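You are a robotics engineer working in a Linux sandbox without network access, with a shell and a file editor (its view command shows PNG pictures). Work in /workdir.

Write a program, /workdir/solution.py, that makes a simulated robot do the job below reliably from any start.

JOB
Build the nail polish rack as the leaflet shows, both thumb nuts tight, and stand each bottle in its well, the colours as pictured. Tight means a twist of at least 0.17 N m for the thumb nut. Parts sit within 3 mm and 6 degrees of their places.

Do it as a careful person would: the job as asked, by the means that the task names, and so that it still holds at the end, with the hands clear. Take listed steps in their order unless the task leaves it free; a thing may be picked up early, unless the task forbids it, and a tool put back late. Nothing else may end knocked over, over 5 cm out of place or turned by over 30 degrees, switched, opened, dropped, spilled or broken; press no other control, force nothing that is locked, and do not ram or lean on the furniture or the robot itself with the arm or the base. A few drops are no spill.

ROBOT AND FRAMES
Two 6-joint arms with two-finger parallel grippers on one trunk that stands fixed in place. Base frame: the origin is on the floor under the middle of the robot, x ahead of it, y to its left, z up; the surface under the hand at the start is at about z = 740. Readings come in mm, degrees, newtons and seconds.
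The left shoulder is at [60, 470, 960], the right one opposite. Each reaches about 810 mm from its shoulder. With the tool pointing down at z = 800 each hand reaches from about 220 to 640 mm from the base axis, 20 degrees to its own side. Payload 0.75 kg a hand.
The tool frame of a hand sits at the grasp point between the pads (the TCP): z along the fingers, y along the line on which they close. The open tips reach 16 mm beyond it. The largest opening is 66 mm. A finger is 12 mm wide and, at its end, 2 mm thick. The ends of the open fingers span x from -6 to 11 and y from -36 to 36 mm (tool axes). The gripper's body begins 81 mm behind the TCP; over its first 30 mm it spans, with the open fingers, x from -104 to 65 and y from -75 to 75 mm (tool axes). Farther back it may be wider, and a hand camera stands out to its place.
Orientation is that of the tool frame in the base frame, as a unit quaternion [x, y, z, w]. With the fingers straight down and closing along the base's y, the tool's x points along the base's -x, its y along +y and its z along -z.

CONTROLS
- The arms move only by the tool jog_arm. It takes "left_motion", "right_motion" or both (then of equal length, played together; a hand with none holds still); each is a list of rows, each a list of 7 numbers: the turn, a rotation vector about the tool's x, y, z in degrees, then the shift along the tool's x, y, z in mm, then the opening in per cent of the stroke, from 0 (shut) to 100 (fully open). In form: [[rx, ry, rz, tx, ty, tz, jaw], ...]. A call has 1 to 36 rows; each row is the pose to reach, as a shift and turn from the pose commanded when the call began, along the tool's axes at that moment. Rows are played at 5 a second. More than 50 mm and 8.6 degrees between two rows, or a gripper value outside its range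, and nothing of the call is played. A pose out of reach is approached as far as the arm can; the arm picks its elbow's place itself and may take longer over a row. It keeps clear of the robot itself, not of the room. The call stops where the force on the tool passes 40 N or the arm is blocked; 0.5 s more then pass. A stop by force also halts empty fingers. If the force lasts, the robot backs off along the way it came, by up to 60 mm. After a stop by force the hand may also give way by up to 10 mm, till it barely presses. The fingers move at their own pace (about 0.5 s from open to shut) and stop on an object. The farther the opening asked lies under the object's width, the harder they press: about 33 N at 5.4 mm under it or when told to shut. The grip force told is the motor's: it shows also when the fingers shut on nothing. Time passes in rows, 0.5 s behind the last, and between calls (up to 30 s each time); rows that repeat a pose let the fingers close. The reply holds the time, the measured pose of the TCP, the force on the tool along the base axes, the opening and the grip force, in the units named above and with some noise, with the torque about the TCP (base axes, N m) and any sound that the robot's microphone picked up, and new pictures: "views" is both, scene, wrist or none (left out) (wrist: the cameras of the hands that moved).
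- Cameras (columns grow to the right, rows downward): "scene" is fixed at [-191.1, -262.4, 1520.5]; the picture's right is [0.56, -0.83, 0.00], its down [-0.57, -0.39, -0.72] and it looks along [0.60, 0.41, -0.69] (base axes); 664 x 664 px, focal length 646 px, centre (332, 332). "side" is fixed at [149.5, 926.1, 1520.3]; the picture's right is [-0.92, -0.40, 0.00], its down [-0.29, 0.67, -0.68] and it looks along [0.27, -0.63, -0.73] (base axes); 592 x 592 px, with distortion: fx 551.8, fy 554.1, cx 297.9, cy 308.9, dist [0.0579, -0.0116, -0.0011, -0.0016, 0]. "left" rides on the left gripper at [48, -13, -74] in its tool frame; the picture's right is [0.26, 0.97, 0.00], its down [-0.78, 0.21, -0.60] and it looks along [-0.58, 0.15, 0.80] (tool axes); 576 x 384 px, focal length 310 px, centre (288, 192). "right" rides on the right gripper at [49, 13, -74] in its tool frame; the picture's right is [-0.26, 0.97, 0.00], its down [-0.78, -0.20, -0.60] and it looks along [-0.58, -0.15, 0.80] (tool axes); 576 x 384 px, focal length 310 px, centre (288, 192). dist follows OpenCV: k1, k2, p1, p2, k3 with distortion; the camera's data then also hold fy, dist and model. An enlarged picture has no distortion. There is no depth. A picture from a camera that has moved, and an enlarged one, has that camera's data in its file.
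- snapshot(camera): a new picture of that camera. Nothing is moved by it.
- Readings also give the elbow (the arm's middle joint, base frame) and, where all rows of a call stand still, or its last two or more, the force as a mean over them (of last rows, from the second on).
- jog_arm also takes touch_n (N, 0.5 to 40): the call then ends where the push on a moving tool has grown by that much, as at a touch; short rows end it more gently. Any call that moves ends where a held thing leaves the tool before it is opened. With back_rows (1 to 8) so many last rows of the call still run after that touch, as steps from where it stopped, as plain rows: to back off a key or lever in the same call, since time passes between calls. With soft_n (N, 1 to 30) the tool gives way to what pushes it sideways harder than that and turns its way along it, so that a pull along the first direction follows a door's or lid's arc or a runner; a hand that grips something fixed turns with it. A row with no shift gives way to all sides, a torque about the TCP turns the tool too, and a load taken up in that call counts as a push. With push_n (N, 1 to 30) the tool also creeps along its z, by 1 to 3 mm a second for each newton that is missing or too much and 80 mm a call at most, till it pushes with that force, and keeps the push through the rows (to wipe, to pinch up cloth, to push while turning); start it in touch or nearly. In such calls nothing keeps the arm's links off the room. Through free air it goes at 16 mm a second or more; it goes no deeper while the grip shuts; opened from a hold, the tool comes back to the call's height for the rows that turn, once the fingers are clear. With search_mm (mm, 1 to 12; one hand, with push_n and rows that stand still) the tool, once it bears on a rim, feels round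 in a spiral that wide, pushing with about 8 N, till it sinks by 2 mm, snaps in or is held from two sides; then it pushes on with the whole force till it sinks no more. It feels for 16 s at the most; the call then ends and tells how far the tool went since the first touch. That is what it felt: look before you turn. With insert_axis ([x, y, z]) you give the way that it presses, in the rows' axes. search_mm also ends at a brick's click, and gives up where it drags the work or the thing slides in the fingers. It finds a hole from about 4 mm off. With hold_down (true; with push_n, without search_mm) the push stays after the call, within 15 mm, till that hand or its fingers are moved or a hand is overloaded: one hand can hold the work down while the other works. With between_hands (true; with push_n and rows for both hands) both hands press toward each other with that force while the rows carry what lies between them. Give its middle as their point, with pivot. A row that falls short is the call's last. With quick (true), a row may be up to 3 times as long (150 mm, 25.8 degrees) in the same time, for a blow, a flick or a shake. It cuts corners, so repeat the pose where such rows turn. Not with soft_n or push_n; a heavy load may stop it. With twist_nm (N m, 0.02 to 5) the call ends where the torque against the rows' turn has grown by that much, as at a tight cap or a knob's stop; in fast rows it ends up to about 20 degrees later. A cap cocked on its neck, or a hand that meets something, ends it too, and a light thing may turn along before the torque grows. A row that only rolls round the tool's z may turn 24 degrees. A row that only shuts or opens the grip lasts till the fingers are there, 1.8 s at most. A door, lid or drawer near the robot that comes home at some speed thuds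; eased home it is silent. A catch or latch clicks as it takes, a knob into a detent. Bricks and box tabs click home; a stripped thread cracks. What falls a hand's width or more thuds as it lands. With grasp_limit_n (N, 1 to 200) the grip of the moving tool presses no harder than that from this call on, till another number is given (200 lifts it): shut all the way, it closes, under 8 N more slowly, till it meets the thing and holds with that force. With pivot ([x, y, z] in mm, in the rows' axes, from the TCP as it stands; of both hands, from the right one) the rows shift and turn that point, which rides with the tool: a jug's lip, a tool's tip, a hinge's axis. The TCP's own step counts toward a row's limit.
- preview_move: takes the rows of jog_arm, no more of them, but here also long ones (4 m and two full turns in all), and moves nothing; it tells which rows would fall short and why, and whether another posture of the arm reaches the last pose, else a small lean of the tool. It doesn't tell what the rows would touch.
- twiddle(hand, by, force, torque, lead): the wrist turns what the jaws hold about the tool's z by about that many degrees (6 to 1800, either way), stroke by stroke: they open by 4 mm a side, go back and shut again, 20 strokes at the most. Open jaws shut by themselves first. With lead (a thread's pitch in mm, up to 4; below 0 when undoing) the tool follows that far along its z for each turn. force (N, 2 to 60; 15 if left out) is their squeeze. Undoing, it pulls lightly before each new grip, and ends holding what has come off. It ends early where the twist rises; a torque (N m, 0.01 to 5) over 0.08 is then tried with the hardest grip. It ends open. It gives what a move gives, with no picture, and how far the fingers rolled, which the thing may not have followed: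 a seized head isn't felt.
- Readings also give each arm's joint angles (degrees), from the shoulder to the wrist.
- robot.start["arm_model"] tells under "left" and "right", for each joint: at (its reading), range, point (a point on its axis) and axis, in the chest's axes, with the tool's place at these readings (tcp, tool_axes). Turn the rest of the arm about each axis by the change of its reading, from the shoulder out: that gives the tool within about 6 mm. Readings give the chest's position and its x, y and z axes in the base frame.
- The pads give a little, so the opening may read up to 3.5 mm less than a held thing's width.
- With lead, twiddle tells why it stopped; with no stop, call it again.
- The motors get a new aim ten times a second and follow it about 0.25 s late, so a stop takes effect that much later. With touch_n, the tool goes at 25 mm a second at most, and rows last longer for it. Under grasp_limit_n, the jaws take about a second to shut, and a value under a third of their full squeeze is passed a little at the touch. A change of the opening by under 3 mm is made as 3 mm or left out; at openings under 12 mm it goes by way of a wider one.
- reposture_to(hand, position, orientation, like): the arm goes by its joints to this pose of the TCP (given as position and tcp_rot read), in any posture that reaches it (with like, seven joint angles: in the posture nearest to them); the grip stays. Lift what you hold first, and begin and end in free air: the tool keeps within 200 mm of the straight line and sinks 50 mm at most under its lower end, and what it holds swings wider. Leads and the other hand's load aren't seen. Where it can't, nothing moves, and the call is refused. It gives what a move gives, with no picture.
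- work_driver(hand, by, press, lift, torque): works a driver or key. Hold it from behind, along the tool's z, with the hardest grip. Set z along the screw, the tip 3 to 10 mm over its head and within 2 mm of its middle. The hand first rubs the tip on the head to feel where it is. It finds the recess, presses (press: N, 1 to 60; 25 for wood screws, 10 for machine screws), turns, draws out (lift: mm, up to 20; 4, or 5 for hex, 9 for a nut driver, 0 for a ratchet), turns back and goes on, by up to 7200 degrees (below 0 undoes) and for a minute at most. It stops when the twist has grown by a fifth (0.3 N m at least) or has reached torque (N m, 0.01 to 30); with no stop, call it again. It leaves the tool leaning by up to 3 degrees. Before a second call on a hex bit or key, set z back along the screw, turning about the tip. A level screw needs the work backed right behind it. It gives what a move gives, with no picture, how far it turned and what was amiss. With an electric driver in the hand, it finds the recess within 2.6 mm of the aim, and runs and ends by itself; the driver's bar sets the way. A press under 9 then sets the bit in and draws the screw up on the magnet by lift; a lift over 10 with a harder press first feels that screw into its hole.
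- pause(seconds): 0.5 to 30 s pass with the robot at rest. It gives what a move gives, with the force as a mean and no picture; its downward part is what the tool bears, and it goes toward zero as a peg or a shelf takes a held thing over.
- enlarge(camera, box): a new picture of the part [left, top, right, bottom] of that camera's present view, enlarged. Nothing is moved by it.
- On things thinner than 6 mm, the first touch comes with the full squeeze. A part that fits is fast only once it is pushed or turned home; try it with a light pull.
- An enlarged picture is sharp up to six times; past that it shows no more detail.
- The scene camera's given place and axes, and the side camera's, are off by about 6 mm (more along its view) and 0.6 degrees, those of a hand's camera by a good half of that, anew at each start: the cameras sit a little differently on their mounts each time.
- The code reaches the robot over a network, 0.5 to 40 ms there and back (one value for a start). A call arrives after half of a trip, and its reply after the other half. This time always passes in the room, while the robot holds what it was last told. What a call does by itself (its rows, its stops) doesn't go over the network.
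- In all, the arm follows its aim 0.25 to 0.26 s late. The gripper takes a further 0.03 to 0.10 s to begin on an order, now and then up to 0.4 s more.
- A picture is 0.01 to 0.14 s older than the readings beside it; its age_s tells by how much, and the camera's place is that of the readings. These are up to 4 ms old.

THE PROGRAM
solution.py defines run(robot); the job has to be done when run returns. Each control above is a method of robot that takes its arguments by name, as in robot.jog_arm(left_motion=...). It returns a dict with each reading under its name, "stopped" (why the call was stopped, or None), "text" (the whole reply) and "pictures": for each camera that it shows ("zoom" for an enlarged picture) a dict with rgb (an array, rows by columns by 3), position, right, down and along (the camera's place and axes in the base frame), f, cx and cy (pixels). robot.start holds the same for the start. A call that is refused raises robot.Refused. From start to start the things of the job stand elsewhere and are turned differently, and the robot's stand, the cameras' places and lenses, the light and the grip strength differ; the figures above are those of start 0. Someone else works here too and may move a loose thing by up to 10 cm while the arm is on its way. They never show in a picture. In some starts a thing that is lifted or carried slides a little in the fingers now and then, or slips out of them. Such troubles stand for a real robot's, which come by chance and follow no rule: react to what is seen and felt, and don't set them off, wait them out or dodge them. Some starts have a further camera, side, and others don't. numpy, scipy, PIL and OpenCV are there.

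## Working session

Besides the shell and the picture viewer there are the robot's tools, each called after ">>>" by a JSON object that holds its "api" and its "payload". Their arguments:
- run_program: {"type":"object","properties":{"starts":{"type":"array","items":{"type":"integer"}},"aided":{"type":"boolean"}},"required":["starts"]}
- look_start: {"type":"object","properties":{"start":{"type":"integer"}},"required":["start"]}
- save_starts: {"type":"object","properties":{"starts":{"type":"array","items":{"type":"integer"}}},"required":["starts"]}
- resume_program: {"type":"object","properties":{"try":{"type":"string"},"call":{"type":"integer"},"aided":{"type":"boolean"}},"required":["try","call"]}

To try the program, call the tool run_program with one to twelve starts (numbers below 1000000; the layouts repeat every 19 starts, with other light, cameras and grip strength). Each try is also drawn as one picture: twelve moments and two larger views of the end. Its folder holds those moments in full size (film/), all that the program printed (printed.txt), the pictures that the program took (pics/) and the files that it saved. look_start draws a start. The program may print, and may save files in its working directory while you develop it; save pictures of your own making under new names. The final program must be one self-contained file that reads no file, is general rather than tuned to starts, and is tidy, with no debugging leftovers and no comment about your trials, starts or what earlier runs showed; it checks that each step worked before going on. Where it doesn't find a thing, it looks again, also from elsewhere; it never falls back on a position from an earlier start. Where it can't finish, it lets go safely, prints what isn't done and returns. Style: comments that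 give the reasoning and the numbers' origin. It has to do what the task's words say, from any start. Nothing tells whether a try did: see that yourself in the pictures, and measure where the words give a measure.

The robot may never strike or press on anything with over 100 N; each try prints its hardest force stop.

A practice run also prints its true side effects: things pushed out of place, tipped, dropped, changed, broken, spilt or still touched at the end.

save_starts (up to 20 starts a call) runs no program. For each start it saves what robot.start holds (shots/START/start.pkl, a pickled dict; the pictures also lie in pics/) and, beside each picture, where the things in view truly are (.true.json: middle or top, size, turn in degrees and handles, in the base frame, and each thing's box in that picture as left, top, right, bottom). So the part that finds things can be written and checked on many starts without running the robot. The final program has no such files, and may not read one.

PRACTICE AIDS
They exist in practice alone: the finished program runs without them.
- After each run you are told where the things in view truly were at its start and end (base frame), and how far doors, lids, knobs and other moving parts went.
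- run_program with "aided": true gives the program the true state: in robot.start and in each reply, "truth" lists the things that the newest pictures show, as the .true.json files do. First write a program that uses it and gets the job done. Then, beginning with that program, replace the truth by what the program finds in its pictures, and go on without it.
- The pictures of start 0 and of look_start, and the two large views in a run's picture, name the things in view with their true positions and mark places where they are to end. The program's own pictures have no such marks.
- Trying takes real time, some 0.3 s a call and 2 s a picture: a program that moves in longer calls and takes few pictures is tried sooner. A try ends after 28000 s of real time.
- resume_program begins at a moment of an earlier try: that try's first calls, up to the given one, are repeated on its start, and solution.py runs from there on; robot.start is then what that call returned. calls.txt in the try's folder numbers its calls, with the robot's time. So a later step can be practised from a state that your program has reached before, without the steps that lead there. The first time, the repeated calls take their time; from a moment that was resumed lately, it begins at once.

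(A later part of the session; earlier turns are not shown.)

```bash
cd /workdir; cat src/30_fitting.py src/50_arm.py
```

```text
# ---------------------------------------------------- fitting shapes to pictures

def finger_hulls(opening):
    """Convex pieces of both fingers (blade and knuckle), as corners in the tool frame."""
    blade = ((16.3, -2.5, 7.5, 0, 2.5), (-34, -20.5, 18, 5, 23.5), (-60, -30, 23, 7.5, 26))
    knuckle = ((-33, 0, 23, 5, 26), (-44, 0, 28, 5, 28), (-60, 0, 28, 7, 28))
    return [np.array([(x, s * (opening / 2 + y), z) for z, x0, x1, y0, y1 in piece
                      for x in (x0, x1) for y in (y0, y1)])
            for s in (-1, 1) for piece in (blade, knuckle)]


def finger_shape(opening):
    """The straight outlines of the fingers, as measured in the hand cameras' pictures."""
    edges = []
    for s in (-1, 1):
        y = s * opening / 2
        edges += [line((-2.3, y, 16), (7.25, y, 16), -s * Y, Z, step=1.2),
                  line((-2.3, y, 16), (-20.35, y + s * 4.95, -34), -s * Y, -X, step=2.5),
                  line((7.25, y + s * 2.4, 16), (14.67, y + s * 17.52, -20), X, s * Y, step=2)]
    return Shape(edges, [])


class Shot:
    """A picture and the believed pose T of its camera."""

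    def __init__(self, picture, T):
        self.rgb, self.T = np.asarray(picture['rgb']), T
        self.f = picture['f']
        self.centre = np.array([picture['cx'], picture['cy']]) - 0.5  # to pixel indices
        self.fine = cv2.GaussianBlur(self.rgb.astype(np.float32), (0, 0), 0.8)
        self.fine *= 150 / np.percentile(self.fine[::4, ::4, 1], 85)  # evens out the exposure
        self.free = np.ones(self.rgb.shape[:2], np.uint8)
        self.free[[0, 1, -2, -1]] = self.free[:, [0, 1, -2, -1]] = 0

    @property
    def eye(self):
        return self.T[:3, 3]

    def seen_from(self, T):
        """The same picture with its camera's pose given in the frame T."""
        other = copy.copy(self)
        other.T = inv(T) @ self.T
        return other

    def project(self, points):
        p = (points - self.eye) @ self.T[:3, :3]
        return p[..., :2] / np.maximum(p[..., 2:], 5.0) * self.f + self.centre

    def cover(self, points, pixels=3):
        """Leaves out the part of the picture that the hull of these points takes."""
        hull = cv2.convexHull(np.round(self.project(points)).astype(np.int32))
        cv2.fillConvexPoly(self.free, hull, 0)
        cv2.polylines(self.free, [hull], True, 0, 2 * pixels)

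    def read(self, image, uv):
        """Values of an image at sub-pixel places; zero outside."""
        grid = uv.reshape(len(uv), -1, 2).astype(np.float32)
        return cv2.remap(image, grid, None, cv2.INTER_LINEAR).reshape(uv.shape[:-1] + image.shape[2:])

    def sees(self, points):
        return self.read(self.free, self.project(points)) > 0

    def across(self, E):
        """Pixels of edge points and their normals in the picture, towards the second face."""
        uv = self.project(E[:, :3])
        t = unit(self.project(E[:, :3] + 0.1 * E[:, 3:6]) - uv)
        n = np.c_[-t[:, 1], t[:, 0]]
        side = ((self.project(E[:, :3] + 0.1 * E[:, 9:12]) - uv) * n).sum(1)
        return uv, np.where(side[:, None] < 0, -n, n)

    def visible(self, shape, T, others=()):
        E = shape.edges(T, self.eye)
        E = E[self.sees(E[:, :3])] if len(E) else E
        # Own solids are shrunk so that they don't hide their own edges; others
        # are grown by the doubt about their place.
        return E[~hidden(E[:, :3], self.eye, moved(T, shape.solids), -0.7)
                 & ~hidden(E[:, :3], self.eye, others, 1.2)]

    def find_edges(self, E, reach):
        """For each edge point the offset (pixels) and the strength of the best step near it."""
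        uv, n = self.across(E)
        s = np.arange(-reach - 1, reach + 1.01, 0.5)
        rays = uv[:, None] + s[:, None] * n[:, None]
        along = np.c_[-n[:, 1], n[:, 0]][:, None]
        profile = sum(self.read(self.fine, rays + k * along) for k in (-1.2, 0, 1.2)) / 3
        step = step_strength(profile[:, 2:] - profile[:, :-2], E[:, 12:] > 0)
        s = s[1:-1]
        peak = (step[:, 1:-1] >= step[:, :-2]) & (step[:, 1:-1] >= step[:, 2:])
        # The root keeps a faint near edge from losing to a strong one farther off.
        merit = peak * np.sqrt(np.maximum(step[:, 1:-1] - 1.5, 0)) * np.exp(-(s[1:-1] / reach) ** 2)
        k, i = merit.argmax(1) + 1, np.arange(len(E))
        a, b, c = step[i, k - 1], step[i, k], step[i, k + 1]
        offset = s[k] + 0.25 * np.clip((a - c) / np.minimum(a - 2 * b + c, -1e-3), -1, 1)
        return uv, n, offset, b * (merit.max(1) > 0) * (self.read(self.free, uv + offset[:, None] * n) > 0)

    def best_shift(self, E, reach):
        """The shift (pixels) that lays the most edge points on steps of their direction."""
        blur = max(1.0, reach / 16)
        soft = cv2.GaussianBlur(self.fine, (0, 0), blur)
        slopes = [cv2.Sobel(soft, cv2.CV_32F, *d, scale=blur / 8) * self.free[..., None] for d in ((1, 0), (0, 1))]
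        uv, n = self.across(E)
        s = np.arange(-reach, reach + 0.1, blur)
        shifts = np.stack(np.meshgrid(s, s), -1).reshape(-1, 2)
        gx, gy = (self.read(slope, uv[:, None] + shifts) for slope in slopes)
        nx, ny = n[:, :1, None], n[:, 1:, None]
        step = step_strength(gx * nx + gy * ny, E[:, 12:] > 0) - np.linalg.norm(gy * nx - gx * ny, axis=2)
        score = np.clip(step, 0, 10).mean(0) * (1 - 0.15 * (shifts ** 2).sum(1) / reach ** 2)
        return shifts[score.argmax()]


def step_strength(change, is_rim):
    return np.where(is_rim, -change.sum(-1) / math.sqrt(3), np.sqrt((change ** 2).sum(-1)))


class Fit:
    """A fitted pose T, the picture's information on it, and the share of edges found."""

    def __init__(self, T, info=np.zeros((6, 6)), share=0.0, count=0):
        self.T, self.info, self.share, self.count = T, info, share, count

    def good(self, share=0.55, count=25):
        return self.share >= share and self.count >= count


def fit(shot, shape, prior, doubt, others=(), search=0.0, start=None):
    """Fits a shape's pose to a picture.

    `doubt` holds the six standard deviations of the prior pose, along the axes
    of the picture's frame. `search` (mm) first tries shifts up to that far.
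    """
    T = prior if start is None else start
    stiffness = np.diag(1 / np.asarray(doubt, float) ** 2)
    result = Fit(T)
    for stage, reach in enumerate((5, 5, 4, 3, 2.5, 2, 2)):
        E = shot.visible(shape, T, others)
        if len(E) < 8:
            return Fit(prior)
        uv, n, offset, strength = shot.find_edges(E, reach)
        weight = np.clip(strength / 8, 0, 1)
        p = (E[:, :3] - shot.eye) @ shot.T[:3, :3]
        if stage == 0 and search:
            some = E[::max(1, len(E) // 160)]
            offset = n @ shot.best_shift(some, search * shot.f / np.median(p[:, 2]))
            weight = np.ones(len(E))
        g = shot.f / p[:, 2:] * np.c_[n, -(n * p[:, :2]).sum(1) / p[:, 2]] @ shot.T[:3, :3].T
        J = np.c_[g, np.radians(np.cross(E[:, :3] - T[:3, 3], g))]
        pull, v = stiffness @ gap(prior, T), np.zeros(6)
        for k in range(5):
            miss = offset - J @ v
            # Neighbouring points share their errors, so each counts as 1 px of noise.
            w = weight / (1 + (miss / (reach / 4)) ** 2) if k or stage else weight
            info = J.T @ (J * w[:, None])
            v = np.linalg.solve(info + stiffness, J.T @ (w * offset) + pull)
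        T = nudge(T, v)
        found = (np.abs(offset - J @ v) < 1.0) & (strength > 3.5)
        result = Fit(T, info, found.mean(), int(found.sum()))
    return result


# -------------------------------------------------------------------- arms

# Friction leaves a joint this far (degrees) behind its aim, whichever way it
# came; a step smaller than the grain doesn't break it loose.
JOINT_PLAY = np.array([0.15, 1.0, 0.35, 0.08, 0.22, 0.15])
JOINT_GRAIN = np.array([0.06, 0.15, 0.12, 0.1, 0.1, 0.12])
FULL_OPENING = 66.0


def camera_pose(picture):
    u, _, vt = np.linalg.svd(np.array([picture['right'], picture['down'], picture['along']]).T)
    return frame(picture['position'], u @ vt)


def hand_balls(hand, opening):
    """Balls (x, y, z, r) that fill the fingers, the rail, both cameras and the wrist."""
    balls = [(x, y, -97, 16) for x in (-22, -2, 16) for y in np.linspace(-60, 60, 7)]
    balls += [(-82, 0, -104, 23), (-58, 0, -112, 20), (-84, 0, -126, 23), (52, SENSE[hand] * 13, -78, 12),
              (0, 0, -135, 33), (0, 0, -170, 40), (0, 0, -205, 45)]
    for back in (1.5, 5, 9, 14, 20, 27, 35, 44, 54, 66, 80):
        r = min(1.3 + 0.17 * back, 11)
        x0, x1 = -3 - 0.36 * min(back, 76), 8 + 0.21 * min(back, 60) + 8 * (back > 50)
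        balls += [(x, s * (opening / 2 + 0.09 * back + r), 16 - back, r)
                  for x in np.linspace(x0 + r, x1 - r, 4) for s in (-1, 1)]
    return np.array(balls)


class Arm:
    """One arm: its calibration, its pictures and its moves.

    The readings are off by a nearly constant angle at each joint. `offsets`
    holds these angles; `joints`, `pose` and all goals are the true ones.
    """

    def __init__(self, job, hand):
        self.job, self.hand = job, hand
        self.offsets = np.zeros(6)
        self.aim = self.read_pose()  # the pose last commanded, as the robot reckons it
        self.aim_known = False
        self.jaw = FULL_OPENING
        self.given_mount = self.mount = inv(self.aim) @ camera_pose(job.last['pictures'][hand])
        self.trim = np.zeros(6)      # learnt part of the lead of the aim over the joints
        self.load = None             # the thing in the fingers
        self.grip = None             # its pose in the tool frame

    def reading(self, name):
        return self.job.last[f'{self.hand}_{name}']

    def read_pose(self):
        return frame(self.reading('position'), Rotation.from_quat(self.reading('tcp_rot')).as_matrix())

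    @property
    def joints(self):
        """From the read angles and the read pose, each weighted by its rounding."""
        q, T = np.delete(self.reading('joint angles'), 2), self.read_pose()
        weight = 0.035 / np.array([0.1, 0.1, 0.1, 0.05, 0.05, 0.05])
        J = weight[:, None] * jacobian(self.hand, q, T[:3, 3])
        miss = weight * gap(T, tool_at(self.hand, q))
        return q + np.linalg.solve(J.T @ J + np.eye(6), J.T @ miss) + self.offsets

    @property
    def pose(self):
        return tool_at(self.hand, self.joints)

    @property
    def opening(self):
        return self.reading('opening')

    def reach(self, T, slack=0.0):
        """Joint angles for a pose, or None if it is not comfortably in reach."""
        q = joints_for(self.hand, T)
        if q is not None and np.all(q > JOINT_LOW - slack) and np.all(q < JOINT_HIGH + slack):
            return q
        return None

    def balls(self, q, opening):
        """The hand and the forearm as balls in the base frame."""
        T, elbow, wrist, _ = chain(self.hand, q)
        hand = hand_balls(self.hand, opening)
        forearm = np.c_[np.linspace(wrist, elbow, 8)[1:], np.full(7, 40)]
        return np.vstack([np.c_[put(T, hand[:, :3]), hand[:, 3]], forearm])

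    def shot(self, picture=None):
        """A picture of the hand camera with the fingers masked out."""
        if picture is None:
            picture = self.job.call('snapshot', camera=self.hand)['pictures'][self.hand]
        shot = Shot(picture, self.pose @ self.mount)
        shot.arm, shot.tool, shot.joints, shot.opening = self, self.pose, self.joints - self.offsets, self.opening
        for hull in finger_hulls(self.opening):
            shot.cover(put(shot.tool, hull), 2)
        return shot

    def sync(self):
        """Rows count from the commanded pose, which no reading tells; this sets it outright."""
        if not self.aim_known:
            self.aim = self.aim_for(self.joints, 0)
            self.job.call('reposture_to', hand=self.hand, position=self.aim[:3, 3].tolist(),
                          orientation=Rotation.from_matrix(self.aim[:3, :3]).as_quat().tolist(),
                          like=list(self.reading('joint angles')))
            self.aim_known = True

    def aim_for(self, q, way):
        """The aim that brings the joints to rest at q when they arrive from the side `way`."""
        out = size(tool_at(self.hand, q)[:2, 3] - SHOULDER[self.hand][:2])
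        sag = np.array([0, (150 - out) / 230, -0.3, 0, 0, 0])  # grows with the arm's lever
        return tool_at(self.hand, q - self.offsets + sag + self.trim + way * JOINT_PLAY)

    def send(self, aims):
        """Plays aims, one a row, in as few calls as the limits on rows allow."""
        rows, last = [], self.aim
        for aim in aims:
            step = gap(aim, last)
            n = math.ceil(max(size(step[:3]) / 49, size(step[3:]) / 8.4, 1))
            rows += [nudge(last, step * k / n) for k in range(1, n + 1)]
            last = aim
        for first in range(0, len(rows), 36):
            part, origin = rows[first:first + 36], inv(self.aim)
            steps = [gap(origin @ aim, np.eye(4)) for aim in part]
            motion = [[*map(float, v[3:]), *map(float, v[:3]), 100 * self.jaw / FULL_OPENING] for v in steps]
            reply = self.job.call('jog_arm', **{self.hand + '_motion': motion})
            self.aim = part[-1]
            if reply['stopped']:
                self.aim, self.aim_known = self.read_pose(), False
                raise Trouble(f'the {self.hand} arm was stopped: {reply["stopped"]}')

    def follow(self, path, hold=2, free=True):
        """Moves through joint angles, one set a row; in `free` air it learns from the miss."""
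        at, way, aims = self.joints, np.zeros(6), []
        for q in path:
            moves = np.abs(q - at) > JOINT_GRAIN
            way[moves], at[moves] = np.sign(q - at)[moves], q[moves]
            aims.append(self.aim_for(q, way))
        self.send(aims + aims[-1:] * hold)
        if free and hold:
            self.trim += 0.6 * np.clip(path[-1] - self.joints, -0.8, 0.8) * np.abs(way)

    def line(self, T, step=20.0, start=None):
        """Joint angles on the straight way to T, `step` mm or a fifth as many degrees apart."""
        start = self.pose if start is None else start
        v = gap(T, start)
        n = math.ceil(max(size(v[:3]) / step, size(v[3:]) * 5 / step, 1))
        path = [self.reach(nudge(start, v * k / n), slack=6) for k in range(1, n + 1)]
        if any(q is None for q in path):
            raise Trouble('the way is out of reach')
        return path

    def glide(self, T, step=20.0, hold=2, free=True):
        self.follow(self.line(T, step), hold, free)

    def settle(self, T, point, tolerance=0.8, height=2.0, twist=1.5):
        """Brings a point of the tool to where it is at the pose T; returns the sideways miss.

        What is left at the end is taken up by the waist and the wrist, as the
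        shoulder and the elbow stick too much for steps of a millimetre.
        """
        for attempt in range(6):
            q, here = self.joints, self.pose
            miss = np.r_[put(T, point) - put(here, point), gap(T, here)[3:]]
            if size(miss[:2]) > 3 or abs(miss[2]) > height or size(miss[3:5]) > 1.5:
                self.glide(T, 10)
            elif size(miss[:2]) > tolerance or abs(miss[5]) > twist:
                J = jacobian(self.hand, q, put(here, point))[[0, 1, 5]] * [0.3, 0, 0, 1, 1, 1]
                step = J.T @ np.linalg.solve(J @ J.T + 0.02 * np.eye(3), miss[[0, 1, 5]]) * [0.3, 0, 0, 1, 1, 1]
                self.follow([q + step])
            else:
                break
        return size((put(T, point) - put(self.pose, point))[:2])

    def relax(self):
        """Takes the push off whatever the hand touches."""
        self.send([self.aim_for(self.joints, 0)] * 2)

    def set_jaw(self, opening):
        self.jaw = opening
        self.send([self.aim] * 2)
```

```bash
cd /workdir; cat src/60_world.py src/70_handling.py
```

```text
# --------------------------------------------------------- what lies where

# Standard deviations of a pose before a picture refines it (mm, then degrees).
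LOOSE = (8, 8, 1.0, 0.3, 0.3, 5)        # a thing lying on the table
KNOWN = (2, 2, 1.2, 0.4, 0.4, 1)        # one that has just been measured
UNCALIBRATED = (20, 20, 12, 4, 4, 5)    # anything, before the joint offsets are known
# The robot's own stand and the two arms' feet, generously.
ROBOT = [block(-300, 175, -420, 420, 600, 830)] + [post(60, y, 115, 600, 900) for y in (-470, 470)]


class Thing:
    def __init__(self, name, shape, T):
        self.name, self.shape, self.T = name, shape, T
        self.seat = None  # its pose in the base's frame, once it is built in

    @property
    def solids(self):
        return moved(self.T, self.shape.solids)

    @property
    def is_round(self):
        return self.shape in (NUT, BOTTLE)


def outline_balls(shape):
    """Small balls along the edges of a shape's solids, in its own frame."""
    points = []
    for T, half, is_round in shape.solids:
        if is_round:
            ring = circle((0, 0, 0), half[0], n=8)[:, :3]
        else:
            ring = rectangle(-half[0], half[0], -half[1], half[1], 0, step=14)[:, :3]
        points += [put(T, ring + s * half[2] * Z) for s in (-1, 0, 1)]
    return np.c_[np.vstack(points), np.ones(sum(map(len, points)))]


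class World:
    """The things, the pictures that keep track of them, and the arms' calibration."""

    def __init__(self, robot):
        self.robot, self.last = robot, robot.start
        self.arms = [Arm(self, hand) for hand in HANDS]
        self.left, self.right = self.arms
        self.things = []
        self.base = None
        self.sightings = []
        self.landmarks = []

    def call(self, name, **arguments):
        try:
            reply = getattr(self.robot, name)(**arguments)
        except self.robot.Refused as refusal:
            raise Trouble(f'{name} was refused: {refusal}') from refusal
        if 'left_position' in reply:
            self.last = reply
        return reply

    def solids(self, *without):
        """Everything on the table but these and what the hands hold."""
        gone = [*without, *(arm.load for arm in self.arms)]
        return [s for thing in self.things if thing not in gone for s in thing.solids]

    def in_the_way(self, shot, *without):
        """The solids that may hide something in this picture."""
        held = [s for arm in self.arms if arm.load and arm.load not in without
                for s in moved(arm.pose @ arm.grip, arm.load.shape.solids)]
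        return self.solids(*without) + held

    # ---- calibration

    def note(self, shot, landmark, found):
        """Keeps a fit of a landmark (None: the hand's own fingers) for the calibration."""
        R = np.kron(np.eye(2), shot.T[:3, :3])
        # Beyond the picture's own doubt, the arm's model is good to 0.4 mm and 0.12 degrees.
        doubt = np.linalg.inv(found.info + 1e-3 * np.eye(6)) + np.diag([0.4] * 3 + [0.12] * 3) ** 2
        weight = np.linalg.inv(np.linalg.cholesky(R.T @ doubt @ R))
        self.sightings.append((shot.arm, shot.joints, landmark, inv(shot.T) @ found.T, weight))

    def note_fingers(self, shot):
        free, shot.free = shot.free, np.ones_like(shot.free)
        shape, doubt = finger_shape(shot.opening), (3, 3, 3, 0.4, 0.4, 0.4)
        found = fit(shot, shape, shot.tool, doubt, search=9)
        found = fit(shot, shape, shot.tool, doubt, start=found.T)
        shot.free = free
        if found.good(0.75, 60):
            self.note(shot, None, found)

    def calibrate(self):
        """Finds the joint offsets, camera mounts and landmark poses that explain all sightings."""
        first = [np.r_[arm.offsets, gap(arm.mount, arm.given_mount)] for arm in self.arms]
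        # The offsets reach some degrees at the wrist; the mounts' doubt is given with the task.
        doubt = np.tile([1.5, 1, 1, 3, 3, 3, 3, 3, 3, 0.35, 0.35, 0.35], 2)

        def unpack(x):
            arms = {arm: (v[:6], nudge(arm.given_mount, v[6:])) for arm, v in zip(self.arms, x[:24].reshape(2, 12))}
            return arms, [nudge(T, [a, b, 0, 0, 0, c]) for T, (a, b, c) in zip(self.landmarks, x[24:].reshape(-1, 3))]

        def misses(x):
            arms, landmarks = unpack(x)
            out = [x[:24] / doubt, x[24:] / 50]
            for arm, q, landmark, seen, weight in self.sightings:
                tool = tool_at(arm.hand, q + arms[arm][0])
                expected = inv(tool @ arms[arm][1]) @ (tool if landmark is None else landmarks[landmark])
                out.append(weight @ gap(seen, expected))
            return np.concatenate(out)

        x = np.r_[np.concatenate(first), np.zeros(3 * len(self.landmarks))]
        for loss in ('soft_l1', 'cauchy'):
            x = least_squares(misses, x, loss=loss, f_scale=2.5, max_nfev=12).x
        arms, self.landmarks = unpack(x)
        for arm in self.arms:
            arm.offsets, arm.mount = arms[arm]

    # ---- planning moves

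    def room(self, arm, q, opening, solids, grip=None):
        """The least clearance of the arm, and of its load held with `grip`, from the solids."""
        balls = arm.balls(q, opening)
        if grip is not None:
            load = outline_balls(arm.load.shape)
            balls = np.vstack([balls, np.c_[put(tool_at(arm.hand, q) @ grip, load[:, :3]), load[:, 3]]])
        lo, hi = balls[:, :3].min(0) - 90, balls[:, :3].max(0) + 90
        near = [s for s in solids + ROBOT if size(s[0][:3, 3] - np.clip(s[0][:3, 3], lo, hi)) < size(s[1])]
        return (clearance(balls[:, :3], near) - balls[:, 3]).min()

    def lifted(self, arm, T, z):
        """T raised to the height z, and drawn towards the shoulder as far as the reach needs."""
        inward = unit(np.r_[SHOULDER[arm.hand][:2] - T[:2, 3], 0])
        for shift in (0, 10, 20, 35, 50, 70, 100, -20, -50):
            pose = frame(np.r_[T[:2, 3], max(z, T[2, 3])] + shift * inward, T[:3, :3])
            if arm.reach(pose, slack=3) is not None:
                return pose
        return None

    def travel(self, arm, goal, hold=2):
        """Goes up, across and down to the goal, no higher than it takes to pass over everything."""
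        start, solids, best = arm.pose, self.solids(), None
        opening = arm.opening if arm.load else max(arm.opening, arm.jaw)
        for z in np.arange(max(start[2, 3], goal[2, 3]), 1120, 25):
            a, b = self.lifted(arm, start, z), self.lifted(arm, goal, z)
            if a is None or b is None:
                continue
            qa, qb = joints_for(arm.hand, a), joints_for(arm.hand, b)
            speed = 30 if arm.load else 42  # mm a row
            length = sum(size(tool_at(arm.hand, p)[:3, 3] - tool_at(arm.hand, q)[:3, 3])
                         for p, q in itertools.pairwise(np.linspace(qa, qb, 5)))
            rows = math.ceil(max(length / speed, size(gap(a, b)[3:]) / 8, np.abs(qb - qa).max() / 9, 1))
            across = np.linspace(qa, qb, rows + 1)
            room = min(self.room(arm, q, opening, solids, arm.grip) for q in across)
            if best is None or room > best[0] + 2:
                best = room, a, b, across
            # The joints lag unevenly, which bends a fast move by up to some 15 mm.
            if room > (22 if rows > 2 else 8):
                break
        if best is None or best[0] < 4:
            raise Trouble('there is no free way')
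        _, a, b, across = best
        path = []
        if size(gap(a, start)[:3]) > 1:
            path += arm.line(a, 25) + [across[0]]
        path += list(across[1:])
        if size(gap(goal, b)[:3]) > 1:
            path += [across[-1]] + arm.line(goal, 25, b)
        arm.follow(path, hold)

    def park(self, arm):
        """Tucks an arm away on its own side, above everything."""
        s = SENSE[arm.hand]
        goal = frame((330, -s * 540, 1030), down(-s * 15))
        if size(gap(goal, arm.pose)[:3]) > 40:
            self.travel(arm, goal, hold=0)


# ------------------------------------------------- picking up and putting down

PAD = np.array([2.0, 0, 7])  # the middle of the pads, in the tool frame
# For each shape: the point between the pads, the width there, and the opening to come with.
# Bottles are taken by the cap, which leaves room beside their neighbours in the rack.
HOLDS = {BOTTLE: ((0, 0, 62), 14.5, 40), NUT: ((0, 0, 12.5), 25, 48),
         SIDE: ((0, 18, 66), 12, 36), TIER: ((0, 0, 12.5), 44, FULL_OPENING)}


def hold_at(point, heading, tilt):
    return frame(point, down(heading, tilt)) @ frame(-PAD)


def holds(shape):
    """The tool poses, in the thing's frame, that can hold it, with their tilts; upright ones first."""
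    headings = {SIDE: (90, -90), TIER: (0, 180)}.get(shape, range(0, 360, 15))
    tilts = (0, 10, -10, 20, -20, 30, -30) + ((38, 46, 54, 60, 66) if shape in (NUT, BOTTLE) else ())
    return [(hold_at(HOLDS[shape][0], heading, tilt), tilt) for tilt in tilts for heading in headings]


def poses_like(thing, T):
    """The poses that are as good as T by the thing's symmetry."""
    turns = range(0, 360, 15) if thing.is_round else (0, 180) if thing.shape is TIER else (0,)
    return [T @ frame(yaw=angle) for angle in turns]


class Handling(World):
    def strain(self, arm, tool, opening, solids):
        """How awkward it is to come down to a tool pose; infinite if it can't be done."""
        q, above = arm.reach(tool), arm.reach(raised(tool, 35), slack=2)
        if q is None or above is None:
            return math.inf
        balls = arm.balls(q, opening)
        if (balls[:, 2] - balls[:, 3] - 0.3 * balls[:, 3]).min() < TABLE:
            return math.inf
        room = min(self.room(arm, q, opening, solids), self.room(arm, above, opening, solids))
        if room < 2.5:
            return math.inf
        return 3 * max(0, 12 - room) + abs(q[5]) / 15 + abs(q[3]) / 10 + max(0, 42 - q[2]) / 2

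    def best_drop(self, arm, thing, hold, target):
        """The least strain of putting a thing down with this hold, and the pose that gives it."""
        solids = self.solids(thing)
        opening = HOLDS[thing.shape][1] + 12
        return min(((self.strain(arm, T @ hold, opening, solids), T) for T in poses_like(thing, target)),
                   key=lambda option: option[0])

    def best_hold(self, arm, thing, target, most_tilt=90):
        """The cost and the hold for taking a thing from where it is to the target."""
        best, drops, solids = (math.inf, None), {}, self.solids(thing)
        for hold, tilt in holds(thing.shape):
            if abs(tilt) > min(most_tilt, best[0]):
                break
            cost = abs(tilt) + self.strain(arm, thing.T @ hold, HOLDS[thing.shape][2], solids)
            if cost < best[0] and target is not None:
                key = tilt if thing.is_round else hold.tobytes()
                if key not in drops:
                    drops[key] = self.best_drop(arm, thing, hold, target)[0]
                cost += drops[key]
            if cost < best[0]:
                best = cost, hold
        return best

    def measure(self, shot, thing, search=10):
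        """Refines the pose of a thing that stands loose; False if it isn't there."""
        others = self.in_the_way(shot, thing)
        found = fit(shot, thing.shape, thing.T, LOOSE, others, search)
        self.debug(shot, thing.shape, found, others, thing.T)
        if not found.good(0.55, 20):
            return False
        thing.T = frame(found.T[:3, 3], yaw=0 if thing.is_round else yaw_of(found.T))
        return True

    def measure_grip(self, shot):
        """Refines how the load lies in the fingers; it can only slide and swing between the pads."""
        arm = shot.arm
        view, shape = shot.seen_from(shot.tool), arm.load.shape
        pads = frame(put(inv(arm.grip), PAD), arm.grip[:3, :3].T)
        found = fit(view, shape, arm.grip, (3, 1, 3, 0.8, 3, 0.8))
        self.debug(view, shape, found, (), arm.grip)
        if found.good(0.5, 15):
            arm.grip = found.T

    def pick(self, arm, thing, hold):
        _, width, arm.jaw = HOLDS[thing.shape]
        top = max(T[2, 3] + half[2] for T, half, _ in thing.solids)
        clear = top + 26 - (thing.T @ hold)[2, 3]  # the fingertips 10 mm over the thing
        self.travel(arm, self.lifted(arm, thing.T @ hold, (thing.T @ hold)[2, 3] + clear + 12), hold=3)
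        if not self.measure(arm.shot(), thing):
            raise Trouble(f'the {thing.name} is not where it was')
        tool = thing.T @ hold
        arm.glide(raised(tool, 12), 12)
        arm.glide(tool, 6)
        arm.settle(tool, PAD, 1.2, 1.5, 1.0)
        arm.set_jaw(0)
        print('opening', arm.opening, gap(tool, arm.pose))
        if not width - 4 < arm.opening < width + 2.5:
            arm.set_jaw(HOLDS[thing.shape][2])
            raise Trouble(f'the fingers have missed the {thing.name}')
        arm.load, arm.grip = thing, inv(arm.pose) @ thing.T
        arm.grip[1, 3] -= put(arm.grip, HOLDS[thing.shape][0])[1]  # the pads have centred it
        arm.glide(raised(arm.pose, 25), 8, free=False)

    def let_go(self, arm):
        thing = arm.load
        arm.relax()
        thing.T = arm.pose @ arm.grip
        arm.set_jaw(min(FULL_OPENING, HOLDS[thing.shape][1] + 14))
        arm.load = arm.grip = None
        top = max(T[2, 3] + half[2] for T, half, _ in thing.solids)
        arm.glide(self.lifted(arm, arm.pose, top + 34), 12, free=False)

    def debug(self, shot, shape, found, others, prior):
        print('   fit', round(found.share, 2), found.count, gap(found.T, prior))
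        dbg(shot, [(shape, found.T, others)])
```

```bash
cd /workdir; cat dev/b.sh dev/rec.py dev/truth.py dev/e5.py dev/e6.py dev/e7.py dev/lib.py dev/lay.py
```

```text
#!/bin/bash
cd /workdir; cat src/*.py dev/rec.py "$@" > solution.py; python3 -m py_compile solution.py

# ---- dev harness
import pickle,time,traceback
class Rec:
    def __init__(s,robot): s.r=robot;s.start=robot.start;s.Refused=robot.Refused;s.log=[];s.add('start',{},robot.start)
    def add(s,n,a,r):
        d={k:v for k,v in r.items() if k!='pictures'};d['pics']={c:{k:v for k,v in p.items() if k!='rgb'} for c,p in r.get('pictures',{}).items()};s.log.append((n,a,d,None))
    def __getattr__(s,n):
        def f(**a):
            r=getattr(s.r,n)(**a);s.add(n,a,r);return r
        return f
def run(robot):
    np.set_printoptions(suppress=True,linewidth=200,precision=2)
    r=Rec(robot);t=time.time()
    try: main(r)
    except Exception: print(traceback.format_exc()[-1500:])
    finally: pickle.dump(r.log,open('log.pkl','wb'));print('real',round(time.time()-t),'sim',r.log[-1][2].get('time'),'calls',len(r.log))

def truth_things(w,truth):
    sh={'rack base':BASE,'stepped rack side':SIDE,'rack tier':TIER,'thumb nut':NUT}
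    out=[]
    for t in truth:
        s=sh.get(t['name'],BOTTLE if 'polish' in t['name'] else None)
        if s is None: continue
        out.append(Thing(t['name'].replace(' nail polish',' bottle'),s,frame((*t['centre'][:2],t['foot_top_z'][0]),yaw=t['yaw'])))
    return out
def truth_init(w):
    w.things=truth_things(w,w.robot.start['truth'])
    w.base=[t for t in w.things if t.shape is BASE][0]
    s=[t for t in w.things if t.shape is SIDE]
    w.things.append(Thing('holder',HOLDER,frame((*((s[0].T+s[1].T)/2)[:2,3],740),s[0].T[:3,:3])))
def tell(w,*names):
    r=w.call('snapshot',camera='scene')
    for t in r.get('truth',[]):
        if any(n in t['name'] for n in names): print('   TRUE',{k:v for k,v in t.items() if k not in('box','size')})
def calib(w,arm):
    w.landmarks.append(w.base.T);k=len(w.landmarks)-1;n=0
    b=w.base.T[:3,3];az=math.degrees(math.atan2(*(b-SHOULDER[arm.hand])[1::-1]))
    for turn_,tilt,dist in((0,0,260),(50,0,190),(-50,0,190),(0,25,200),(15,-10,150)):
        R=down(az+turn_,tilt);look=R@[-.3,0,.95];T=w.lifted(arm,frame(b-look*dist,R),900)
        if T is None: continue
        w.travel(arm,T,hold=3);s=arm.shot();w.note_fingers(s)
        f=max((fit(s,BASE,w.landmarks[k],UNCALIBRATED,w.solids(w.base),start=fit(s,BASE,w.landmarks[k],UNCALIBRATED,w.solids(w.base),search=45 if n==0 else 15,start=nudge(w.landmarks[k],[0,0,0,0,0,dy])).T) for dy in((-5,0,5) if n==0 else (0,))),key=lambda f:f.count)
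        print('cal',arm.hand,round(f.share,2),f.count,gap(f.T,w.landmarks[k]))
        if f.good(.7,80): w.note(s,k,f);w.calibrate();n+=1
    w.base.T=w.landmarks[k];print(arm.offsets,gap(arm.mount,arm.given_mount),w.base.T[:2,3],yaw_of(w.base.T))
_n=[0]
def dbg(shot,items,z=1.5):
    im=((shot.rgb/255.)**.75*255).astype(np.uint8);im=cv2.resize(im,None,fx=z,fy=z,interpolation=cv2.INTER_CUBIC)
    for it in items:
        E=shot.visible(*it)
        if len(E)==0: continue
        uv,n,o,s=shot.find_edges(E,2)
        for p,ok in zip(uv,(abs(o)<1)&(s>3.5)):
            cv2.circle(im,tuple(int(a) for a in np.round(((p+.5)*z-.5)*8)),7,(0,255,0) if ok else (255,0,0),-1,cv2.LINE_AA,3)
    _n[0]+=1;cv2.imwrite(f'd{_n[0]:03d}.jpg',im[...,::-1]);print('   pic',_n[0])
SHAPES=[BASE,SIDE,TIER,NUT,BOTTLE,HOLDER]
def save_state(w,name='state'):
    n=len(w.robot.log)-1+getattr(w,'call0',0)
    arms=[{k:v for k,v in a.__dict__.items() if k not in('job','load')}|{'load':w.things.index(a.load) if a.load else None} for a in w.arms]
    th=[{**t.__dict__,'shape':SHAPES.index(t.shape)} for t in w.things]
    rest={k:v for k,v in w.__dict__.items() if isinstance(v,(int,float,str,np.ndarray,tuple))}
    pickle.dump((n,arms,th,rest),open(f'{name}.pkl','wb'));print('STATE',name,n)
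def load_state(cls,robot,f):
    n,arms,th,rest=pickle.load(open('/workdir/runs/'+f,'rb'))
    robot.start=robot.pause(seconds=.5);robot.start['pictures']={h:dict(position=(0,0,0),right=X,down=Y,along=Z) for h in HANDS}
    w=cls(robot);w.__dict__.update(rest);w.call0=n;w.things=[]
    for d in th: t=Thing(d['name'],None,None);t.__dict__.update(d);t.shape=SHAPES[d['shape']];w.things.append(t)
    w.base=[t for t in w.things if t.shape is BASE][0]
    for a,d in zip(w.arms,arms): a.__dict__.update(d);a.load=None if d['load'] is None else w.things[d['load']]
    return w
def rack(w): return joined([(BASE,np.eye(4))]+[(t.shape,t.seat) for t in w.things if t.seat is not None and not t.is_round])
def look(w,a):
    s=a.shot();built=[t for t in w.things if t.seat is not None and not t.is_round]
    if a.load: w.measure_grip(s)
    o=w.in_the_way(s,w.base,*built);f=fit(s,rack(w),w.base.T,KNOWN,o,search=4);w.debug(s,rack(w),f,o,w.base.T)
    if f.good(): w.base.T=f.T
    for t in w.things:
        if t.seat is not None: t.T=w.base.T@t.seat
    return s
def main(robot):
    w=World(robot);truth_init(w);print([t.name for t in w.things])
    for a in w.arms: a.sync()
    w.park(w.right);a=w.left;calib(w,a)
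    pickle.dump((a.offsets,a.mount,a.aim,a.trim,w.base.T),open('state.pkl','wb'));print('CALLS',len(robot.log)-1)
    # settle statistics
    for p in([330,200,930],[340,20,900],[380,130,900]):
        T=frame(p,down(-30));w.travel(a,T)
        for k in range(2):
            T=nudge(T,[2,-2,-12,0,0,0]);n=len(robot.log);a.glide(T,10);e0=put(T,[0,0,70])-put(a.pose,[0,0,70]);m=a.settle(T,np.array([0,0,70]));print(e0,round(m,2),len(robot.log)-n,gap(T,a.pose),a.trim)
    # drag test
    B=w.base.T;x=min((-108.2,108.2),key=lambda x:size(put(B,(x,0,0))-SHOULDER['left']));best=[]
    for y in(0,21):
      for hd in(90,-90):
        for tilt in(0,10,20,30,40,-10,-20,-30):
            G=frame((x,y,22),down(hd,tilt))@frame((-2.5,0,-7));q=a.reach(B@G)
            if q is not None: best.append((abs(tilt)+abs(q[5])/20,G))
    G=min(best,key=lambda b:b[0])[1];a.jaw=25
    w.travel(a,raised(B@G,50));s=a.shot();f=fit(s,BASE,B,KNOWN,w.solids(w.base),search=6);print(f.share,gap(f.T,B));B=f.T
    a.glide(raised(B@G,14),12);print(a.settle(raised(B@G,14),np.array([2,0,16])));a.glide(B@G,8);print('at',gap(B@G,a.pose))
    a.set_jaw(0);print('opening',a.opening,gap(B@G,a.pose));a.shot()
    T0=a.pose
    for k in range(1,7):
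        T=nudge(T0,[-10*k,5*k,0,0,0,0]);a.glide(T,6,free=False);print(k,gap(T,a.pose),a.reading('contact_force'),a.reading('ft_torque'),a.opening)
    a.relax();a.set_jaw(25);a.glide(raised(a.pose,60));s=a.shot();f=fit(s,BASE,a.pose@frame()@inv(raised(G,60)),LOOSE,w.solids(w.base),search=15);print(f.share,gap(f.T,B));tell(w,'base')
def rack(w): return joined([(BASE,np.eye(4))]+[(t.shape,t.seat) for t in w.things if t.seat is not None and not t.is_round])
def look(w,a):
    s=a.shot();built=[t for t in w.things if t.seat is not None and not t.is_round]
    if a.load: w.measure_grip(s)
    o=w.in_the_way(s,w.base,*built);f=fit(s,rack(w),w.base.T,KNOWN,o,search=4);w.debug(s,rack(w),f,o,w.base.T)
    if f.good(): w.base.T=f.T
    for t in w.things:
        if t.seat is not None: t.T=w.base.T@t.seat
    return s
def main(robot):
    w=Handling(robot);truth_init(w)
    for a in w.arms: a.sync()
    w.park(w.right);a=w.left;calib(w,a)
    sides=[t for t in w.things if t.shape is SIDE]
    for side,x,hd in zip(sides,(95,-95),(90,-90)):
        seat=frame((x,SLOT_Y,SLOT_FLOOR));hold=hold_at(HOLDS[SIDE][0],hd,0)
        print(w.strain(a,side.T@hold,36,w.solids(side)),w.best_drop(a,side,hold,w.base.T@seat)[0])
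        w.pick(a,side,hold)
        w.travel(a,raised(w.base.T@seat@inv(a.grip),36),hold=3);look(w,a)
        S=w.base.T@seat;sx,sy=np.sign(put(inv(S),SHOULDER['left'])[:2]);c=np.array([6*sx,48*sy,0])
        def at(ix,iy,h,al,be):
            R=turn(0,-sy*al)@turn(1,sx*be)
            return S@frame((sx*(6.4-ix),sy*(48.4-iy),BASE_TOP-SLOT_FLOOR+h),R)@frame(-c)@inv(a.grip)
        a.glide(at(2.2,3,5,4,6),8);print('settle',a.settle(at(2.2,3,5,4,6),put(a.grip,c),.9,1.5,.5));look(w,a);S=w.base.T@seat
        for P in((2.2,3,-3.5,4,6),(-1.2,-1.2,-5,4,6),(-.3,-1.2,-6,4,0),(0,-.8,-8,0,0),(.4,.4,-20,0,0)):
            a.glide(at(*P),3,hold=1,free=False);print(P,gap(a.pose,at(*P)),put(inv(S)@a.pose@a.grip,c)-c,a.reading('contact_force'))
        print('seat',gap(a.pose@a.grip,S));w.let_go(a);side.seat=seat;look(w,a);tell(w,'side','base')
    pickle.dump((a.offsets,a.mount,a.aim,a.trim,[(t.name,t.T,t.seat) for t in w.things]),open('state.pkl','wb'));print('CALLS',len(robot.log)-1)
def main(robot):
    w=load_state(Handling,robot,'011_start0/s.pkl');a=w.left
    tiers=[t for t in w.things if t.shape is TIER]
    for tier,y,z,rise in zip(tiers,(-PIN_Y,PIN_Y),(STEP_LOW,STEP_HIGH),(16,30)):
        seat=frame((0,SLOT_Y+y,SLOT_FLOOR+z));cost,hold=w.best_hold(a,tier,w.base.T@seat);print(cost)
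        w.pick(a,tier,hold)
        T=w.best_drop(a,tier,inv(a.grip),w.base.T@seat)[1];seat=inv(w.base.T)@T
        w.travel(a,nudge(raised(T@inv(a.grip),rise+25),np.r_[w.base.T[:3,1]*(-8 if y<0 else 0),0,0,0]),hold=3);look(w,a)
        at=lambda h:raised(w.base.T@seat@inv(a.grip),h)
        a.glide(at(rise+4),8);look(w,a);print('settle',a.settle(at(rise+4),a.grip[:3,3],.8,1.5,.35))
        for h in(rise-6,-3):
            a.glide(at(h),3,hold=1,free=False);print(h,gap(a.pose,at(0)),a.reading('contact_force'))
        w.let_go(a);tier.seat=seat;look(w,a);tell(w,'tier','base')
    save_state(w,'s1')
    nut=[t for t in w.things if t.shape is NUT][0]
    seat=frame((-95,SLOT_Y+PIN_Y,SLOT_FLOOR+STEP_HIGH+TIER_TOP));cost,hold=w.best_hold(a,nut,w.base.T@seat,0);print(cost)
    w.pick(a,nut,hold)
    T=w.best_drop(a,nut,inv(a.grip),w.base.T@seat)[1];seat=inv(w.base.T)@T;at=lambda h:raised(w.base.T@seat@inv(a.grip),h)
    w.travel(a,at(12+30),hold=3);look(w,a);a.glide(at(12+4),8);look(w,a);print('settle',a.settle(at(12+4),a.grip[:3,3],.6,1.5))
    a.glide(at(12-4),2,free=False);print(gap(a.pose,at(0)),a.reading('contact_force'),a.grip[:3,3]);tell(w,'nut');save_state(w,'s2')
    for k in range(4):
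        r=w.call('twiddle',hand='left',by=720 if k==0 else 1800,force=15,torque=.25,lead=1.0);print(r['time'],r['stopped'],{k:v for k,v in r.items() if not k.startswith(('left','right','chest','text','truth','pic'))},r['text'][-300:]);print(gap(a.pose,at(0)),a.opening);tell(w,'nut','base')
import glob,pickle,json,sys,os
from PIL import Image
for f in sorted(glob.glob('/workdir/src/*.py')): exec(compile(open(f).read(),f,'exec'))
np.set_printoptions(suppress=True,linewidth=220,precision=2)
def rd(run): return pickle.load(open(f'/workdir/runs/{run}/log.pkl','rb'))
def readT(d,h): return frame(d[h+'_position'],Rotation.from_quat(d[h+'_tcp_rot']).as_matrix())
def camT(c):
    u,_,vt=np.linalg.svd(np.array([c['right'],c['down'],c['along']]).T);return frame(c['position'],u@vt)
def pic(f):
    j=json.load(open(f[:-4]+'.json'));j['rgb']=np.array(Image.open(f).convert('RGB'));return j
def draw(shot,items,z=1.5,gamma=.75,mask=True):
    im=((shot.rgb/255.)**gamma*255).astype(np.uint8)
    if mask: im[...,2][shot.free==0]=110
    im=cv2.resize(im,None,fx=z,fy=z,interpolation=cv2.INTER_CUBIC)
    for it in items:
        E=shot.visible(*it)
        if len(E)==0: continue
        uv,n,o,s=shot.find_edges(E,2)
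        for p,ok in zip(uv,(abs(o)<1)&(s>3.5)):
            cv2.circle(im,tuple(int(a) for a in np.round(((p+.5)*z-.5)*8)),7,(0,255,0) if ok else (255,0,0),-1,cv2.LINE_AA,3)
    return im
def mont(ims,cols=2,out='/tmp/m.png'):
    w=max(i.shape[1] for i in ims);h=max(i.shape[0] for i in ims);W=np.zeros((h*((len(ims)+cols-1)//cols),w*cols,3),np.uint8)
    for k,i in enumerate(ims): W[k//cols*h:k//cols*h+i.shape[0],k%cols*w:k%cols*w+i.shape[1]]=i
    Image.fromarray(W).save(out)
import json,glob,numpy as np,cv2
def truth(s):
    out=[]
    for k in (s%19,s%19+19):
      for f in glob.glob(f'/workdir/shots/{k}/pics/*.true.json'):
        for t in json.load(open(f))['things']:
            if not any(o['name']==t['name'] and np.hypot(*(np.array(o['centre'])-t['centre'])[:2])<5 for o in out): out.append(t)
    return out
COL={'red':(220,0,0),'pink':(255,130,180),'white':(200,200,200),'orange':(255,130,0),'yellow':(230,220,0),'green':(0,160,0),'blue':(0,0,255),'purple':(130,0,200),'black':(0,0,0)}
if __name__=='__main__':
  S=.3;ims=[]
  for s in range(19):
    im=np.full((int(620*S),int(1300*S),3),255,np.uint8)
    P=lambda x,y:(int((720-y)*S),int((760-x)*S))
    for y in(470,-470):
        cv2.circle(im,P(60,y),int(572*S),(150,150,255),1);cv2.circle(im,P(60,y),int(660*S),(220,220,220),1)
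    T=truth(s)
    for t in T:
        c=np.array(t['centre'][:2]);a=np.radians(t['yaw']);R=np.array([[np.cos(a),-np.sin(a)],[np.sin(a),np.cos(a)]])
        n=t['name']
        if 'polish' in n: cv2.circle(im,P(*c),int(15*S)+1,COL[n.split()[0]],-1)
        elif 'nut' in n: cv2.circle(im,P(*c),int(12*S)+1,(120,100,0),2)
        else:
            w,h=t['size'][:2];cv2.polylines(im,[np.array([P(*(c+R@[i*w/2,j*h/2])) for i,j in((1,1),(1,-1),(-1,-1),(-1,1))])],True,(150,90,20),1)
            if 'base' in n:
                for x in(-95,95): cv2.circle(im,P(*(c+R@[x,45.5])),2,(255,0,0),-1)
                for x in(-50,0,50): cv2.circle(im,P(*(c+R@[x,-57])),4,(150,90,20),1)
    cv2.putText(im,f'{s} n={len(T)}',(3,14),0,.45,(0,0,0));im[-1]=0;im[:,-1]=0;ims.append(im)
  ims.append(ims[0]*0+255)
  cv2.imwrite('/tmp/m.png',np.vstack([np.hstack(ims[i*4:i*4+4]) for i in range(5)])[...,::-1])
```

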